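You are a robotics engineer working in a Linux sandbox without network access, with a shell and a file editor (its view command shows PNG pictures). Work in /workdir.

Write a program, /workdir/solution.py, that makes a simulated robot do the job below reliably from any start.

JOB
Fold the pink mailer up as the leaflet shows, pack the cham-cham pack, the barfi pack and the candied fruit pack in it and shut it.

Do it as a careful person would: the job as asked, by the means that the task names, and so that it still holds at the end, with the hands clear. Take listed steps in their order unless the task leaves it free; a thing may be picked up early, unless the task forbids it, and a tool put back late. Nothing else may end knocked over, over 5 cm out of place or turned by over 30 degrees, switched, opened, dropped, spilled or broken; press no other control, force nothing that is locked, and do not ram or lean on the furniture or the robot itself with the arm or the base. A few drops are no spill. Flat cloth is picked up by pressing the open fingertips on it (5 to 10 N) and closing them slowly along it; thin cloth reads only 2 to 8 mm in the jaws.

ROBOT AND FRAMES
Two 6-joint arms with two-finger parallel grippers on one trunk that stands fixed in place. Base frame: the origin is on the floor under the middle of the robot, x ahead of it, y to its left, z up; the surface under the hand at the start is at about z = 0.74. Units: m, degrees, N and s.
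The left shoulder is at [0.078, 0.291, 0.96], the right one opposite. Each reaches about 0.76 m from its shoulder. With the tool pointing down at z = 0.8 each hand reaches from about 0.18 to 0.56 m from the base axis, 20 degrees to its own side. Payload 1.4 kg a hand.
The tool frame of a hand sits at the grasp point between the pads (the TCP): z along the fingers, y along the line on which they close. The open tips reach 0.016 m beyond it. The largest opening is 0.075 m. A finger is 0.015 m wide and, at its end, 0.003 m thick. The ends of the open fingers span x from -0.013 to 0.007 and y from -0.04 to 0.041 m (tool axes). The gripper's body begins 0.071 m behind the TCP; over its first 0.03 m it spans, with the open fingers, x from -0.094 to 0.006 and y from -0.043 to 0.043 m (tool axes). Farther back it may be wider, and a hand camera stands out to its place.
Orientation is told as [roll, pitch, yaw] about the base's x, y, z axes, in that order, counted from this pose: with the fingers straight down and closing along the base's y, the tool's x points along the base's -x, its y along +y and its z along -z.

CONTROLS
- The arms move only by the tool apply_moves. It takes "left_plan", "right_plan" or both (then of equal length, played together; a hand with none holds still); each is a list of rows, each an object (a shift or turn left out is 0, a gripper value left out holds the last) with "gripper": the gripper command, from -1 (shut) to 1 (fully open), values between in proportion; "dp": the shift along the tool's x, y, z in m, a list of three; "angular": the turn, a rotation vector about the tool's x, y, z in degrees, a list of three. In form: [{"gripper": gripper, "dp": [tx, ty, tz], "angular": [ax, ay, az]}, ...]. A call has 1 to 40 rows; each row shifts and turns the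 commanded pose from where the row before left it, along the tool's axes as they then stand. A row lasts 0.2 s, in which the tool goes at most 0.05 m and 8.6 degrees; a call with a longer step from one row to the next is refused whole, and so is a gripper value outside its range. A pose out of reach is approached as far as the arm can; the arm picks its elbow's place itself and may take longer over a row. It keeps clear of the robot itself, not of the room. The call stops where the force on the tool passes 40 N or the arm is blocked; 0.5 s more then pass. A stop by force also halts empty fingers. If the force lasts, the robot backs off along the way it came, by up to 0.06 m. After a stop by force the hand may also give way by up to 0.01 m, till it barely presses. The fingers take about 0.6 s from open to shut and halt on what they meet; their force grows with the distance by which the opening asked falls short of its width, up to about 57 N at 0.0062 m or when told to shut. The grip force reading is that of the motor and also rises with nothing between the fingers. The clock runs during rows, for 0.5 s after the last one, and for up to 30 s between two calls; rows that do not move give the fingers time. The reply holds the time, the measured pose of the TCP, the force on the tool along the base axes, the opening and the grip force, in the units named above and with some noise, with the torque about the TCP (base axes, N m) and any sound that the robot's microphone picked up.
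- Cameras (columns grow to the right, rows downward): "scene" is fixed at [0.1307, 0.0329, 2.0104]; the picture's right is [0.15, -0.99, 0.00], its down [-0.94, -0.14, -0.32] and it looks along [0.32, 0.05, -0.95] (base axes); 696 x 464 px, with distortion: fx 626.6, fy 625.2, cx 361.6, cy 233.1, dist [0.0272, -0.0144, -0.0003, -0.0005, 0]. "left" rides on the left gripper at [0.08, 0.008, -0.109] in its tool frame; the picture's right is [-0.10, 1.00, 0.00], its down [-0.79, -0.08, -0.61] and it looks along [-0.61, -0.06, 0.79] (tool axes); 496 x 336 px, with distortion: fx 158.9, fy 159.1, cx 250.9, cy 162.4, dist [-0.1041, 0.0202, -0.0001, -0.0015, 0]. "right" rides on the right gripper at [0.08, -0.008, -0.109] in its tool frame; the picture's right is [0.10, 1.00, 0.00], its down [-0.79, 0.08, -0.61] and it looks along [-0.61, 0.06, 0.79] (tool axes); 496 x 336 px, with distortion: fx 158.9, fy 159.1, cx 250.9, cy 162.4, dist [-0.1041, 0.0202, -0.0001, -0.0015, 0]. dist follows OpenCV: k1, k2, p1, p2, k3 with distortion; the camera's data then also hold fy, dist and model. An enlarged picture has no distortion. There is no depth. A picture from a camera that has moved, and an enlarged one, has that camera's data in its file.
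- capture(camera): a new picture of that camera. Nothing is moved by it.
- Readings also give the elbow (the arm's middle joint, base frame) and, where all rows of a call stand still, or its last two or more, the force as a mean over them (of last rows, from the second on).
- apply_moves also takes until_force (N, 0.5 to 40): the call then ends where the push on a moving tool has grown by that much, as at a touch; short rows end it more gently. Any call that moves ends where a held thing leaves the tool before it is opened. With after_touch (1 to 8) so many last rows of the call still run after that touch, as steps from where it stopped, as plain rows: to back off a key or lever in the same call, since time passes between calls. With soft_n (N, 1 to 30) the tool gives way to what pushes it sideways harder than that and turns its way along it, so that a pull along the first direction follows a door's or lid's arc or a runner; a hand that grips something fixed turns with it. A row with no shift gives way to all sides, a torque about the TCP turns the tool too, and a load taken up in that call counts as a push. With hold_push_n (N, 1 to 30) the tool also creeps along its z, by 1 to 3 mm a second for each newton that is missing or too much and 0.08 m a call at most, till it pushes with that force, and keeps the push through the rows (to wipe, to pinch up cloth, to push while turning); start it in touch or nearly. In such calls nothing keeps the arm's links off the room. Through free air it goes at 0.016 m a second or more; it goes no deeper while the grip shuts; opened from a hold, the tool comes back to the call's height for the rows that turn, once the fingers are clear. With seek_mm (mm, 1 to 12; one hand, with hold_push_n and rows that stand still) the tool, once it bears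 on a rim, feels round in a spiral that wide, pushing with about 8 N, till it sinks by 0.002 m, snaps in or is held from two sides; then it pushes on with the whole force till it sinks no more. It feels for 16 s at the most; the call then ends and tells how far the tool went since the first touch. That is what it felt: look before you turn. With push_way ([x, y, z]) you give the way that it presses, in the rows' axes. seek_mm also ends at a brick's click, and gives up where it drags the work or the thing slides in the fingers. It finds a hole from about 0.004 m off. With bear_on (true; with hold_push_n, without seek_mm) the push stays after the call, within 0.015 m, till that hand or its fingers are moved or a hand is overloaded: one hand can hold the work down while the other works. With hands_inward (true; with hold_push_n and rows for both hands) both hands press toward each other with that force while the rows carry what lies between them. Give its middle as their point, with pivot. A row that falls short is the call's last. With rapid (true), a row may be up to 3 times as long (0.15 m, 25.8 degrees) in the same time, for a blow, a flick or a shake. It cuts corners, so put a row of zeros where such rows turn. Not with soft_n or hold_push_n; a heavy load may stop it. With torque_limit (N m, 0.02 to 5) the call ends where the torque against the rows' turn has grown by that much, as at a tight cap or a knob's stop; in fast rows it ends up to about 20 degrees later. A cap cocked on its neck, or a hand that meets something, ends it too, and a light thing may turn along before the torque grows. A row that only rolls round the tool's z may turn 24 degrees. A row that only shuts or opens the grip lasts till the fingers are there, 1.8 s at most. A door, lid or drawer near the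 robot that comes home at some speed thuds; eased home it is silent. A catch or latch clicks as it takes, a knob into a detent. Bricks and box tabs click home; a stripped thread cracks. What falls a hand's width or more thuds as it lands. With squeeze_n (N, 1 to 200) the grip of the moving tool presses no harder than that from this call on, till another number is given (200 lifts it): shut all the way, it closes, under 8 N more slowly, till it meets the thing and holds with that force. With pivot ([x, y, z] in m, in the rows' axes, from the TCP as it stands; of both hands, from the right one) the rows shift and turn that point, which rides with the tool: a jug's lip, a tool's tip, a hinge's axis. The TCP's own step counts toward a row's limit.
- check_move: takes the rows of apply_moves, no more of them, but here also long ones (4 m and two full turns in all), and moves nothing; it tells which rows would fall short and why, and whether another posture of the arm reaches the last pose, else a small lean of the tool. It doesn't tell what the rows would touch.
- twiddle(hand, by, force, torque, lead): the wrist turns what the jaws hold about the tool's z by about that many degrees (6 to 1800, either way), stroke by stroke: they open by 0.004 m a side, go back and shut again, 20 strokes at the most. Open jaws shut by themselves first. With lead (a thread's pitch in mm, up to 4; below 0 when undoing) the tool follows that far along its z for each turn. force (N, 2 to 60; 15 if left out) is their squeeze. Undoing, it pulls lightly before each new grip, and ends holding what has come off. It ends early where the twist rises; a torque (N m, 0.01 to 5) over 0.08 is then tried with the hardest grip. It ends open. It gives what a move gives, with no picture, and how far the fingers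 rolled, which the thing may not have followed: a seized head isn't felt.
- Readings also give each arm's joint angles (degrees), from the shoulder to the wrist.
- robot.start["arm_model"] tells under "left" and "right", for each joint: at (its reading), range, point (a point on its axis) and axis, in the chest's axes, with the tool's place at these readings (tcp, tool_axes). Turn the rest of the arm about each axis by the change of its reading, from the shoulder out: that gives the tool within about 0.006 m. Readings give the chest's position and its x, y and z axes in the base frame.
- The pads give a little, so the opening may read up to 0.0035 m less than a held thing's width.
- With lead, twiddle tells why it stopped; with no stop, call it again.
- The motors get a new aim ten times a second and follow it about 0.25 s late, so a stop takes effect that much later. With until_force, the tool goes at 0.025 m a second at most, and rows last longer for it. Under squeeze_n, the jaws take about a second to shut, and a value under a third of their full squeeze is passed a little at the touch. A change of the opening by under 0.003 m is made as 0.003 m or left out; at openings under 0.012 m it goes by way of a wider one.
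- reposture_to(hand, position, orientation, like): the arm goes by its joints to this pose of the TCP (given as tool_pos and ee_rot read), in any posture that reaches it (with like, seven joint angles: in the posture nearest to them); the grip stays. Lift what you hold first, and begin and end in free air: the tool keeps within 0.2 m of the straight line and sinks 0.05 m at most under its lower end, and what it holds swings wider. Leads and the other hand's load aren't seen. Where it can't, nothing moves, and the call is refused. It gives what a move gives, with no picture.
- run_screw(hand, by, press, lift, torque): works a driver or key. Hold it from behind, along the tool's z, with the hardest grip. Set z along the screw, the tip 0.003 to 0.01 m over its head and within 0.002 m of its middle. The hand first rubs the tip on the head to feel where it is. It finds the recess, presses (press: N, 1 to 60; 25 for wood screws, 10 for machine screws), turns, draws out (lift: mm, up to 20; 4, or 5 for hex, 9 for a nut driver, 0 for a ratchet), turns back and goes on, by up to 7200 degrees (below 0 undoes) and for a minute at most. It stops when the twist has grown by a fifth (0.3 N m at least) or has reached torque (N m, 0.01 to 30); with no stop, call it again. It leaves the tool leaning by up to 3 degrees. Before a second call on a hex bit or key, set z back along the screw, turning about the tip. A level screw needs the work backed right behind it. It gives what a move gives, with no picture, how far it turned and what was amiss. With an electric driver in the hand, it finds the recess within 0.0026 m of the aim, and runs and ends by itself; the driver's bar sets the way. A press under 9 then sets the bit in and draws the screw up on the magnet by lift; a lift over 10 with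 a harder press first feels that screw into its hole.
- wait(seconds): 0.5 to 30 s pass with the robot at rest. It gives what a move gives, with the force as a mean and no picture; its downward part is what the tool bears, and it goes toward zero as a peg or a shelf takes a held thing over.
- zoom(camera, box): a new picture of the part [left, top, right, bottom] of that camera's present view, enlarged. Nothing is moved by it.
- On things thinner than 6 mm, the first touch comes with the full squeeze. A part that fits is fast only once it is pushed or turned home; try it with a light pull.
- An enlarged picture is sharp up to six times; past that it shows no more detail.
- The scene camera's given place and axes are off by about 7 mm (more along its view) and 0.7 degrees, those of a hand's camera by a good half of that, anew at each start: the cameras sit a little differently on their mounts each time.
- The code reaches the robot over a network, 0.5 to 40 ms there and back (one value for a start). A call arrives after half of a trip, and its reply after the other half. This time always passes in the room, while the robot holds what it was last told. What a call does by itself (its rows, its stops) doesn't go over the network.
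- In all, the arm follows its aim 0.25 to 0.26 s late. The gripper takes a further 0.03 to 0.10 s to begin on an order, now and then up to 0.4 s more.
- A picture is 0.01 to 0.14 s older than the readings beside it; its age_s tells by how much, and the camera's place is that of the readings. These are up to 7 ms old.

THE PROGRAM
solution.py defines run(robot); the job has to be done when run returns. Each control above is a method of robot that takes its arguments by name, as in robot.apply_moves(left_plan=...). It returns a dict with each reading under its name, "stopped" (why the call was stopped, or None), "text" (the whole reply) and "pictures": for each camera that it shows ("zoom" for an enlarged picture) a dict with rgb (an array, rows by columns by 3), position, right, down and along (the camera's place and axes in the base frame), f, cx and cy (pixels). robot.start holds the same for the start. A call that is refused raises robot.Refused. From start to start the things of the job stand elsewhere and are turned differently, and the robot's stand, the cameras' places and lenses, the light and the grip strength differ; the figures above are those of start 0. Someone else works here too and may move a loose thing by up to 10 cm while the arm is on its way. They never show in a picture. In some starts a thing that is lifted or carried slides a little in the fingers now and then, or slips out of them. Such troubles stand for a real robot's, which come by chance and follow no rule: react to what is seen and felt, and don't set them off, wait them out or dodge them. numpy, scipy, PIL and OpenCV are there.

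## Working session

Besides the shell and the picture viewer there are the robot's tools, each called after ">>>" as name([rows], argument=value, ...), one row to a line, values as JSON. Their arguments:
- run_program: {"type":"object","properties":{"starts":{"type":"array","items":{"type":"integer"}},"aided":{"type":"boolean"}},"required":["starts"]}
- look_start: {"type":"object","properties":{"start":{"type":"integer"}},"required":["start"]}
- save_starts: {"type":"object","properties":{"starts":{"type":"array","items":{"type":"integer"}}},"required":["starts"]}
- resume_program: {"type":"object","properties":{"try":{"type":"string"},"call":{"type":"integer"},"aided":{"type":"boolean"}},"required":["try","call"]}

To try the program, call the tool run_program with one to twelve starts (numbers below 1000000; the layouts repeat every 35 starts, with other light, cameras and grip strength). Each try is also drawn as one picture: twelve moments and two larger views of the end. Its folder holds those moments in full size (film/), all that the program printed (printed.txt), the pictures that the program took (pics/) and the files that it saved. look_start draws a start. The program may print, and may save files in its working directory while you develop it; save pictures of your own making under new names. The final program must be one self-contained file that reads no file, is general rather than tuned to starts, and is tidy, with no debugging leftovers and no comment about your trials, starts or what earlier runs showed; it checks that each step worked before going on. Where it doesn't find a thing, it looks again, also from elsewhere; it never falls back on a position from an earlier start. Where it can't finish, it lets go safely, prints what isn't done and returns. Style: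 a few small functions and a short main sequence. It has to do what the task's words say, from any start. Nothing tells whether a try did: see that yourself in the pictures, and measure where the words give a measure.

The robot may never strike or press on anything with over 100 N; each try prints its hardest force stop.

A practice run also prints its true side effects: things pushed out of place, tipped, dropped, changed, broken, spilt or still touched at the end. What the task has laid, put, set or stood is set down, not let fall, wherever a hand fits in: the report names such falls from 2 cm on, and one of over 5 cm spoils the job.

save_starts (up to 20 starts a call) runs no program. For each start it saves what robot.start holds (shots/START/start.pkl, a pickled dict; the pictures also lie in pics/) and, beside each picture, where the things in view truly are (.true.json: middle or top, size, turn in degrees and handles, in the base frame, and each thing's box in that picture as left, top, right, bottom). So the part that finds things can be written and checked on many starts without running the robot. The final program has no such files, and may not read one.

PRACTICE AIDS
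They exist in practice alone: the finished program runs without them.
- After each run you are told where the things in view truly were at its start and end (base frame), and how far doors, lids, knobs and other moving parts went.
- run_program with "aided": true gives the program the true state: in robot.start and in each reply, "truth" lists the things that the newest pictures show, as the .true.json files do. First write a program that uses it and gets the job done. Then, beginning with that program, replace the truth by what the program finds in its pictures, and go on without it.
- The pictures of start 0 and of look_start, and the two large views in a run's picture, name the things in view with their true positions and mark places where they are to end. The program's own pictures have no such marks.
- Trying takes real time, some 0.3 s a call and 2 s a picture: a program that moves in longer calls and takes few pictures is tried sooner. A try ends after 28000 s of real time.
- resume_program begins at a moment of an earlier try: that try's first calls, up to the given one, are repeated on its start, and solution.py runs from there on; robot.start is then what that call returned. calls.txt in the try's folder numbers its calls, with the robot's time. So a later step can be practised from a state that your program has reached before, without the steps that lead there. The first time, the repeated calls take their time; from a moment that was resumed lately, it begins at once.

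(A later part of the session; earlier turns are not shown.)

```bash
cd /workdir; ls; wc -l src/*.py
```

```text
__pycache__
dev
old
pics
runs
shots
solution.py
src
start0
tools
view
  403 src/a_core.py
  140 src/b_model.py
  158 src/c_sight.py
  133 src/d_calib.py
  141 src/e_work.py
  213 src/f_packs.py
  353 src/g_fold.py
  151 src/h_lid.py
 1692 total
```

```bash
cd /workdir; cat src/a_core.py src/b_model.py
```

```text
"""Fold the pink mailer, pack the three packs in it and shut it.

Lengths are in millimetres and angles in degrees. A pose is a 4 x 4 matrix. The mailer's own frame has its
origin under the middle of its floor, u along the long side, v toward the lid and z up.
"""
import re

import cv2
import numpy as np
from scipy.optimize import least_squares
from scipy.spatial.transform import Rotation

TABLE = 740.0
CARD = 3.0
TIP = 16.0
JOINTS = [0, 1, 3, 4, 5, 6]
SAG = np.array([0, 0.05, 0.3, 0.1, 0, 0])
SLACK = 10
STIFFNESS = np.array([80, 80, 80, 10, 10, 10])
X, Y, Z = np.eye(3)


class Failed(Exception):
    """A step did not work out."""


# ---------------------------------------------------------------- poses

def rot(vector):
    return cv2.Rodrigues(np.radians(np.asarray(vector, float)))[0]


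def rot_vector(matrix):
    return np.degrees(Rotation.from_matrix(matrix[:3, :3]).as_rotvec())


def pose(position=(0, 0, 0), rotation=np.eye(3)):
    result = np.eye(4)
    result[:3, :3], result[:3, 3] = rotation, position
    return result


def turn_about(point, vector):
    rotation = rot(vector)
    return pose(point - rotation @ point, rotation)


def nudge(six):
    return pose(six[:3], rot(six[3:]))


def inverse(frame):
    return pose(-frame[:3, :3].T @ frame[:3, 3], frame[:3, :3].T)


def place(frame, points):
    return np.asarray(points, float) @ frame[:3, :3].T + frame[:3, 3]


def unit(vector):
    vector = np.asarray(vector, float)
    return vector / (np.linalg.norm(vector, axis=-1, keepdims=True) + 1e-12)


def blend(a, b, share):
    return pose(a[:3, 3] + share * (b[:3, 3] - a[:3, 3]),
                rot(share * rot_vector(b[:3, :3] @ a[:3, :3].T)) @ a[:3, :3])


def aim(position, fingers, camera):
    """Pose of the fingertips with the fingers along one direction and the camera's stick toward another."""
    z = unit(fingers)
    y = unit(np.cross(z, camera))
    return pose(position, np.column_stack([np.cross(y, z), y, z]))


def raised(target, height):
    return pose(height * Z) @ target


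def polar(centre, radius, angle):
    return np.add(centre, radius * np.array([np.cos(np.radians(angle)), np.sin(np.radians(angle))]))


def slope(angle):
    return np.tan(np.radians(angle))


def wrap(angle):
    return (angle + 180) % 360 - 180


def gap(a, b):
    return np.linalg.norm(a[:3, 3] - b[:3, 3]), np.linalg.norm(rot_vector(a[:3, :3] @ b[:3, :3].T))


# ---------------------------------------------------------------- arms

class Hand:
    """One arm: its kinematics, its calibration and what it was last told."""

    def __init__(self, start, name):
        model = start["arm_model"][name]
        chest = np.array(start["chest position"])
        self.name, self.side = name, 1 if name == "left" else -1
        self.zero, self.range = np.array(model["at"])[JOINTS], np.array(model["range"])[JOINTS]
        self.range[2, 0] = 18
        self.points = 1000 * (np.array(model["point"])[JOINTS] + chest)
        self.axes = unit(np.array(model["axis"])[JOINTS])
        self.tool = pose(1000 * (model["tcp"] + chest), Rotation.from_matrix(np.array(model["tool_axes"]).T).as_matrix())
        self.offsets, self.base = np.zeros(6), np.eye(4)
        self.lead, self.load, self.doubt, self.opening = np.zeros(6), np.zeros(6), 0.5, 75.0
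        self.read(start)
        self.goal, self.command = self.q.copy(), self.reading
        self.mount = inverse(self.tips()) @ camera_pose(start["pictures"][name])

    def read(self, reply):
        rotation = Rotation.from_euler("xyz", reply[self.name + "_ee_rot"], degrees=True).as_matrix()
        self.reading = pose(1000 * np.array(reply[self.name + "_tool_pos"]), rotation @ np.diag([-1, 1, -1]))
        self.q = self.solve(self.reading, np.array(reply[self.name + "_joint angles"])[JOINTS])[0]
        self.width = 1000 * reply[self.name + "_gripper_width"]

    def chain(self, q):
        """Tool pose, joint points and joint axes as the motors reckon them."""
        frame, points, axes = np.eye(4), [], []
        for point, axis, angle in zip(self.points, self.axes, q - self.zero):
            points.append(place(frame, point))
            axes.append(frame[:3, :3] @ axis)
            frame = frame @ turn_about(point, axis * angle)
        return frame @ self.tool, np.array(points), np.array(axes)

    def solve(self, target, q):
        """Joint angles for a tool pose, and by how much they miss it."""
        for _ in range(40):
            tool, points, axes = self.chain(q)
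            error = np.r_[target[:3, 3] - tool[:3, 3], 2 * rot_vector(target[:3, :3] @ tool[:3, :3].T)]
            miss = np.linalg.norm(error)
            if miss < 0.03:
                break
            jacobian = np.vstack([np.radians(np.cross(axes, tool[:3, 3] - points)).T, 2 * axes.T])
            step = np.linalg.solve(jacobian.T @ jacobian + (0.005 + 0.02 * miss) * np.eye(6), jacobian.T @ error)
            q = np.clip(q + step, *self.range.T)
        return q, miss

    def tips(self, q=None):
        """True pose of the point between the fingertips."""
        return self.base @ self.chain((self.q if q is None else q) + self.offsets)[0] @ pose(TIP * Z)

    def joints_for(self, tips, q):
        q, miss = self.solve(inverse(self.base) @ tips @ pose(-TIP * Z), q + self.offsets)
        return q - self.offsets, miss

    def posture_for(self, tips, slack=1):
        """Joint angles for a fingertip pose with the elbow up and the wrist the usual way round, or None."""
        best = (None, slack)
        for roll in (0, -85, 85):
            start = np.array([-20 * self.side, 35, 90, 20, 90, roll], float)
            best = min(best, self.joints_for(tips, start), key=lambda found: found[1])
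            if best[1] < 0.5:
                break
        return best[0]

    def reaches(self, *targets):
        """Whether the arm gets to all these poses with something to spare."""
        for target in targets:
            far = np.linalg.norm(place(target, [-44, 0, -185]) - self.points[1]) > 590
            q = None if far else self.posture_for(target)
            if q is None or q[2] < 28 or abs(q[3]) > 80 or abs(q[5]) > 108:
                return False
        return True

    def route(self, *targets):
        """Fingertip poses along straight lines, turned on the way as the wrist's joints allow."""
        path, q = [], self.goal
        for target in targets:
            end = self.posture_for(target, SLACK)
            if end is None:
                raise Failed(f"the {self.name} hand cannot reach {target[:3, 3].round()}")
            for share in (0.25, 0.5, 0.75, 1):
                path.append(pose(blend(self.tips(q), target, share)[:3, 3], self.tips(q + share * (end - q))[:3, :3]))
            q = end
        return path

    def friction(self, q):
        """How far each joint trails its aim."""
        points = self.chain(q)[1]
        reach = np.linalg.norm((points[4] - points[0])[:2])
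        return np.array([0.31, 0.25 + reach / 700, 0.42, 0.2, 0.48, 0.43])

    def give(self, q, load):
        """How far each joint gives way when the fingertips exert a force (N) and a torque (N m)."""
        tool, points, axes = self.chain(q)
        levers = np.cross(axes, place(tool, TIP * Z) - points) / 1000
        return np.degrees((levers @ load[:3] + axes @ load[3:]) / STIFFNESS)

    def commands(self, path):
        """Tool poses to command so that the soft joints follow a path of fingertip poses, loads and openings."""
        result, q, lead = [], self.goal, self.lead
        for target, load, opening in path:
            new, miss = self.joints_for(target, q)
            if miss > SLACK:
                raise Failed(f"the {self.name} hand cannot reach {target[:3, 3].round()}")
            lead, q = np.clip(lead + (new - q) / 0.12, -1, 1), new
            aimed = np.clip(q + lead * self.friction(q) - SAG + self.give(q, load), *self.range.T)
            result.append((self.chain(aimed)[0], q, lead, load, opening))
        return result

    def resync(self):
        """After a move through free air, correct the record of the commanded pose by where the arm came to rest."""
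        implied = self.chain(self.q + self.lead * self.friction(self.q) - SAG)[0]
        self.command = blend(self.command, implied, self.doubt)
        self.doubt = max(0.15, self.doubt / (1 + self.doubt))


def camera_pose(picture):
    axes = np.column_stack([picture["right"], picture["down"], picture["along"]])
    return pose(1000 * np.array(picture["position"]), Rotation.from_matrix(axes).as_matrix())


def row_between(a, b):
    step = inverse(a) @ b
    return {"dp": (step[:3, 3] / 1000).tolist(), "angular": rot_vector(step).tolist()}


class Rig:
    """The robot with both hands and its cameras."""

    def __init__(self, robot):
        self.robot = robot
        self.left, self.right = self.hands = Hand(robot.start, "left"), Hand(robot.start, "right")
        self.scene = camera_pose(robot.start["pictures"]["scene"])
        self.gains, self.clicks = dict.fromkeys(robot.start["pictures"], 1), 0

    def move(self, plans, step=25.0, grip=None, rest=0, **options):
        """Lead hands through stations, at so many mm a row; plans maps a hand to a station or to a list of them.

        A station is a fingertip pose, or a tuple of such a pose, the load that the hand is to exert there and
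        perhaps its opening.
        """
        def station(hand, target, load=(), opening=None):
            return target, np.r_[load, np.zeros(6)][:6], hand.opening if opening is None else opening

        for hand, opening in (grip or {}).items():
            hand.opening = opening
        plans = {h: [station(h, h.tips(h.goal), h.load)] + [station(h, *(s if isinstance(s, tuple) else [s]))
                                                            for s in (p if isinstance(p, list) else [p])]
                 for h, p in plans.items()}
        length = max(map(len, plans.values()))
        plans = {h: p + p[-1:] * (length - len(p)) for h, p in plans.items()}
        paths = {h: [] for h in plans}
        for i in range(1, length):
            gaps = np.array([[*gap(p[i - 1][0], p[i][0]), np.linalg.norm(p[i][1] - p[i - 1][1])] for p in plans.values()])
            count = max(1, int(np.ceil((gaps / [step, min(7, step), 2.5]).max() - 0.01)))
            for hand, p in plans.items():
                (a, *from_a), (b, *to_b) = p[i - 1:i + 1]
                paths[hand] += [(blend(a, b, t), *(x + t * (y - x) for x, y in zip(from_a, to_b)))
                                for t in np.arange(1, count + 1) / count]
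        self.play(self.in_short_rows({h: h.commands(p + p[-1:] * rest) for h, p in paths.items()}), **options)

    @staticmethod
    def in_short_rows(commands):
        rows = {hand: [] for hand in commands}
        last = {hand: hand.command for hand in commands}
        for steps in zip(*commands.values()):
            gaps = np.array([gap(last[hand], s[0]) for hand, s in zip(commands, steps)]).max(0)
            count = int(max(gaps[0] / 48, gaps[1] / 8.3)) + 1
            for hand, (target, *state) in zip(commands, steps):
                rows[hand] += [(blend(last[hand], target, (k + 1) / count), *state) for k in range(count)]
                last[hand] = target
        return rows

    def play(self, rows, **options):
        """Send the rows, going on after those that fall a little short or after which a grip comes free."""
        while any(rows.values()):
            parts = {hand: steps[:40] for hand, steps in rows.items()}
            plans = {hand.name + "_plan": [dict(row_between(before, s[0]), gripper=s[-1] / 37.5 - 1)
                                           for before, s in zip([hand.command] + [s[0] for s in part], part)]
                     for hand, part in parts.items()}
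            reply = self.robot.apply_moves(**plans, **options)
            self.clicks += "click" in reply["text"]
            stop = re.search(r"row (\d+)", reply["stopped"] or "")
            short = re.search(r"(\w+) hand out of reach.*?row (\d+).*?short by ([\d.]+) m and ([\d.]+) deg", reply["text"])
            played = max(1, int(stop[1] if stop else short[2] if short else 40))
            for hand, part in parts.items():
                before, now = ([(hand.command,)] + part[:played])[-2:]
                hand.command, hand.goal, hand.lead, hand.load, hand.opening = now
                if short and short[1] == hand.name:
                    missing = np.array([1000 * float(short[3]), float(short[4])]) / np.maximum(gap(before[0], now[0]), 1)
                    hand.command, hand.doubt = blend(now[0], before[0], min(1, missing.max())), 1.0
            for hand in self.hands:
                hand.read(reply)
                if reply["stopped"]:
                    hand.command, hand.doubt = hand.reading, 1.0
            if reply["stopped"] and "left the tool" not in reply["stopped"] or short and float(short[3]) > 0.03:
                for hand in self.hands:
                    hand.goal, (hand.lead, hand.load) = hand.q, np.zeros((2, 6))
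                raise Failed(reply["stopped"] or short[0])
            rows = {hand: steps[played:] for hand, steps in rows.items()}
            rows = self.in_short_rows(rows) if stop or short else rows

    def travel(self, targets, grip=None):
        """Take hands through free air to a pose, or through a list of them."""
        routes = {hand: hand.route(*(poses if isinstance(poses, list) else [poses])) for hand, poses in targets.items()}
        self.move(routes, step=35, grip=grip, rest=1)
        for hand in targets:
            hand.resync()

    def grip(self, openings, rest=3, **options):
        """Open or shut the jaws of hands where they are."""
        self.move({hand: (hand.tips(hand.goal), hand.load) for hand in openings}, grip=openings, rest=rest, **options)

    def back_off(self, hands, back=0, up=0):
        """Take the load off hands and draw them back along their fingers, then up."""
        starts = {hand: hand.tips(hand.goal) for hand in hands}
        self.move({hand: [start, start @ pose(-back * Z), raised(start @ pose(-back * Z), up)]
                   for hand, start in starts.items()}, step=15)

    def view(self, hand=None):
        """A new picture of a hand's camera or of the scene camera."""
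        name = hand.name if hand else "scene"
        view = View(self.robot.capture(camera=name)["pictures"][name], name, hand.q if hand else None)
        self.interpret(view)
        return view

    def interpret(self, view):
        """Give a picture the pose and the colour balance that its camera is known to have."""
        hand = {hand.name: hand for hand in self.hands}.get(view.name)
        view.frame = hand.tips(view.q) @ hand.mount if hand else self.scene
        view.gain = self.gains[view.name]


# ---------------------------------------------------------------- pictures

def project(lens, frame, points):
    local = place(inverse(frame), points)
    x, y = (local[..., i] / np.maximum(local[..., 2], 1) for i in (0, 1))
    if "dist" in lens:
        k1, k2, p1, p2 = lens["dist"][:4]
        r = np.minimum(x * x + y * y, 5)
        f = 1 + k1 * r + k2 * r * r
        x, y = x * f + 2 * p1 * x * y + p2 * (r + 2 * x * x), y * f + p1 * (r + 2 * y * y) + 2 * p2 * x * y
    return np.stack([lens["cx"] + lens["f"] * x, lens["cy"] + lens.get("fy", lens["f"]) * y], -1)


class View:
    """A picture with the pose of its camera."""

    def __init__(self, picture, name, q):
        self.name, self.q, self.frame, self.gain = name, q, None, 1
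        self.lens = {key: value for key, value in picture.items() if key != "rgb"}
        self.image = cv2.GaussianBlur(np.asarray(picture["rgb"], np.float32)[..., :3], (0, 0), 0.6)

    def sample(self, pixels):
        """Colours at a grid of pixels; black outside the picture."""
        return cv2.remap(self.image, pixels.astype(np.float32), None, cv2.INTER_LINEAR) * np.float32(self.gain)

    def colours(self, points):
        return self.sample(project(self.lens, self.frame, points))


def ramp(values, low, high):
    return np.clip((values - low) / (high - low), 0, 1)


def magenta(colours):
    return (colours[..., 0] + colours[..., 2]) / 2 - colours[..., 1]


def pinkness(colours):
    return magenta(colours) / (colours.mean(-1) + 25)


def hsv(colours):
    return np.moveaxis(cv2.cvtColor(colours / 255, cv2.COLOR_RGB2HSV), -1, 0)


def in_sight(colours):
    """0 where a picture ends or shows the black and blue-grey robot, else 1."""
    hue, saturation, value = hsv(colours)
    brown = np.maximum(0, colours[..., 0] - colours[..., 2]) / 128
    return ramp(value + brown, 0.1, 0.2) * ~((abs(hue - 212) < 16) & (value < 0.5) & (saturation > 0.2))


def pink(colours):
    """1 for the mailer's colour, -1 for any other, 0 for no telling."""
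    return (2 * ramp(pinkness(colours), 0.025, 0.125) - 1) * in_sight(colours)


def lilac(colours, lit):
    """1 for the mailer's colour where it is nearly as bright as lit, 0 for the maroon that it takes on in shade."""
    (red, green, blue), brightness = np.moveaxis(colours, -1, 0), colours.mean(-1)
    return ramp((blue - green - 0.2 * (red - green)) / (brightness + 25), 0.01, 0.05) * ramp(brightness / lit, 0.58, 0.72)


def tinted(low, high, least, slant):
    """The same for a range of hues with a least saturation; in shade the hue falls as the saturation rises."""
    def evidence(colours):
        hue, saturation, _ = hsv(colours)
        hue, shade = (hue + 30) % 360 - 30, np.maximum(0, saturation - least - 0.18)
        share = ramp(hue + slant * shade, low - 4, low + 4) * ramp(hue + 35 * shade, high + 4, high - 4)
        share *= ramp(saturation, least - 0.07, least + 0.07)
        return (2 * share - 1) * in_sight(colours)
    return evidence


# ---------------------------------------------------------------- the mailer

def panels():
    """Name -> (parent, a point of the crease, its axis, outline) in the flat blank, parents first."""
    def both(half):
        return half + [(-u, v) for u, v in half[::-1]]

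    ear = [(85, 55), (130, 55), (133.5, 59), (133.5, 92.3), (109, 106.7), (85, 107.4)]
    result = {
        "floor": (None, (0, 0), X, both([(88.3, -51.5), (88.3, 51.5)])),
        "front": ("floor", (0, -51.5), -X, both([(4, -99.6), (8.8, -103.5), (10.5, -109.3), (86, -109.3), (86, -51.5)])),
        "back": ("floor", (0, 51.5), X, both([(86, 51.5), (86, 110)])),
        "lid": ("back", (0, 109.5), X, both([(78, 110), (78, 209.5)])),
        "flap": ("lid", (0, 209), X, both([(73, 209.5), (73, 242), (70.3, 252), (63, 259.6), (53, 262.3)])),
    }
    for s in (1, -1):
        def side(outline):
            return [(s * u, v) for u, v in outline[::s]]

        result.update({
            ("front ear", s): ("front", (s * 85, 0), -s * Y, side([(u, -v) for u, v in ear[::-1]])),
            ("back ear", s): ("back", (s * 85, 0), -s * Y, side(ear)),
            ("wing", s): ("lid", (s * 76.7, 0), -s * Y, side(
                [(78, 112.7), (93, 118), (106.5, 130), (126.5, 155.7), (126.5, 186.3), (78, 203.3)])),
            ("outer", s): ("floor", (s * 88.3, 0), -s * Y, side([(88.3, -53), (147, -53), (147, 53), (88.3, 53)])),
            ("top", s): (("outer", s), (s * 146.4, 0), -s * Y, side([(147, -49.2), (153.2, -49), (153.2, 49), (147, 49.2)])),
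            ("inner", s): (("top", s), (s * 153.2, 0), -s * Y, side([(153.2, -49), (210.6, -46.3), (210.6, 46.3), (153.2, 49)])),
        })
    return {name: (parent, np.array([*point, CARD / 2]), axis, np.array(outline, float))
            for name, (parent, point, axis, outline) in result.items()}


PANELS = panels()


def inside(outline, points):
    """Which of the points lie in the polygon."""
    (ax, ay), (bx, by) = outline.T, np.roll(outline, -1, 0).T
    x, y = points[..., 0, None], points[..., 1, None]
    crossing = ((ay > y) != (by > y)) & (x < ax + (y - ay) * (bx - ax) / (by - ay + 1e-9))
    return crossing.sum(-1) % 2 == 1


def on_blank(points):
    return np.any([inside(outline, points) for *_, outline in PANELS.values()], 0)


def rim(outline, spacing):
    """Points along a polygon's sides, clear of the corners, with their outward normals."""
    points, normals = [], []
    for a, b in zip(outline, np.roll(outline, -1, 0)):
        length = np.linalg.norm(b - a)
        if length > 6:
            along = (b - a) / length
            for t in np.linspace(2.5, length - 2.5, int(length / spacing) + 1):
                points.append([*(a + t * along), 0])
                normals.append([along[1], -along[0], 0])
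    return np.array(points), np.array(normals)


def blank_rim():
    points, normals = (np.vstack(part) for part in zip(*(rim(p[3], 5) for p in PANELS.values())))
    free = ~on_blank(points + 4 * normals) & ~on_blank(points + 1.5 * normals)
    return points[free] + CARD * Z, normals[free]


BLANK_RIM = blank_rim()


def on_table(x, y, angle):
    return pose([x, y, TABLE], rot(angle * Z))


def angle_of(frame):
    return np.degrees(np.arctan2(frame[1, 0], frame[0, 0]))


class Box:
    """Where the mailer stands and how far each crease is folded."""

    def __init__(self, frame, angles=None):
        self.frame, self.angles = frame, dict.fromkeys(PANELS, 0.0) | (angles or {})

    def bent(self, angles):
        return Box(self.frame, self.angles | angles)

    def following(self, hand):
        """The same mailer, shifted by as much as a hand that grips it stands off its aim."""
        return Box(pose((hand.tips() - hand.tips(hand.goal))[:3, 3] * [1, 1, 0]) @ self.frame, self.angles)

    def panel(self, name):
        """Pose that takes a panel from its place in the flat blank to where it is now."""
        parent, point, axis, _ = PANELS[name]
        return self.frame if parent is None else self.panel(parent) @ turn_about(point, axis * self.angles[name])

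    def at(self, point, name="floor"):
        return place(self.panel(name), point)

    def way(self, vector, name="floor"):
        return self.panel(name)[:3, :3] @ np.asarray(vector, float)

    def local(self, point, name):
        """Where a point of a panel is in the mailer's frame."""
        return place(inverse(self.frame), self.at(point, name))

    def solids(self):
        """The corners of each panel."""
        frames = {None: self.frame}
        for name, (parent, point, axis, outline) in PANELS.items():
            frames[name] = frames[parent] @ turn_about(point, axis * self.angles[name])
            yield place(frames[name], np.column_stack([outline, np.full(len(outline), CARD - 0.5)]))


def flat(frame):
    return list(Box(frame).solids())


def cuboid(frame, size):
    return place(frame, [[x, y, z] for x in (-0.5, 0.5) for y in (-0.5, 0.5) for z in (0, 1)] * np.array(size))


class Pack:
    """A pack: its size along u, v and z and its spot once packed, its colour on the table and in the mailer, its pose."""

    def __init__(self, name, size, spot, colour, shaded):
        self.name, self.size, self.spot, self.colour, self.shaded, self.frame = name, size, spot, colour, shaded, None

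    def solids(self, frame=None):
        return [cuboid(self.frame if frame is None else frame, self.size)]

    def vicinity(self, distance):
        return footprint(self.solids(), distance)


def packs():
    return [Pack("cham-cham pack", (100, 45, 24), (9, 13, 3), tinted(42, 75, 0.36, 35), tinted(31, 80, 0.36, 0)),
            Pack("barfi pack", (75, 40, 20), (-29, 12, 27), tinted(148, 203, 0.26, 200), tinted(100, 203, 0.22, 0)),
            Pack("candied fruit pack", (40, 55, 20), (43, 11, 27), tinted(-15, 35, 0.4, 0), tinted(2, 30, 0.45, 0))]
```

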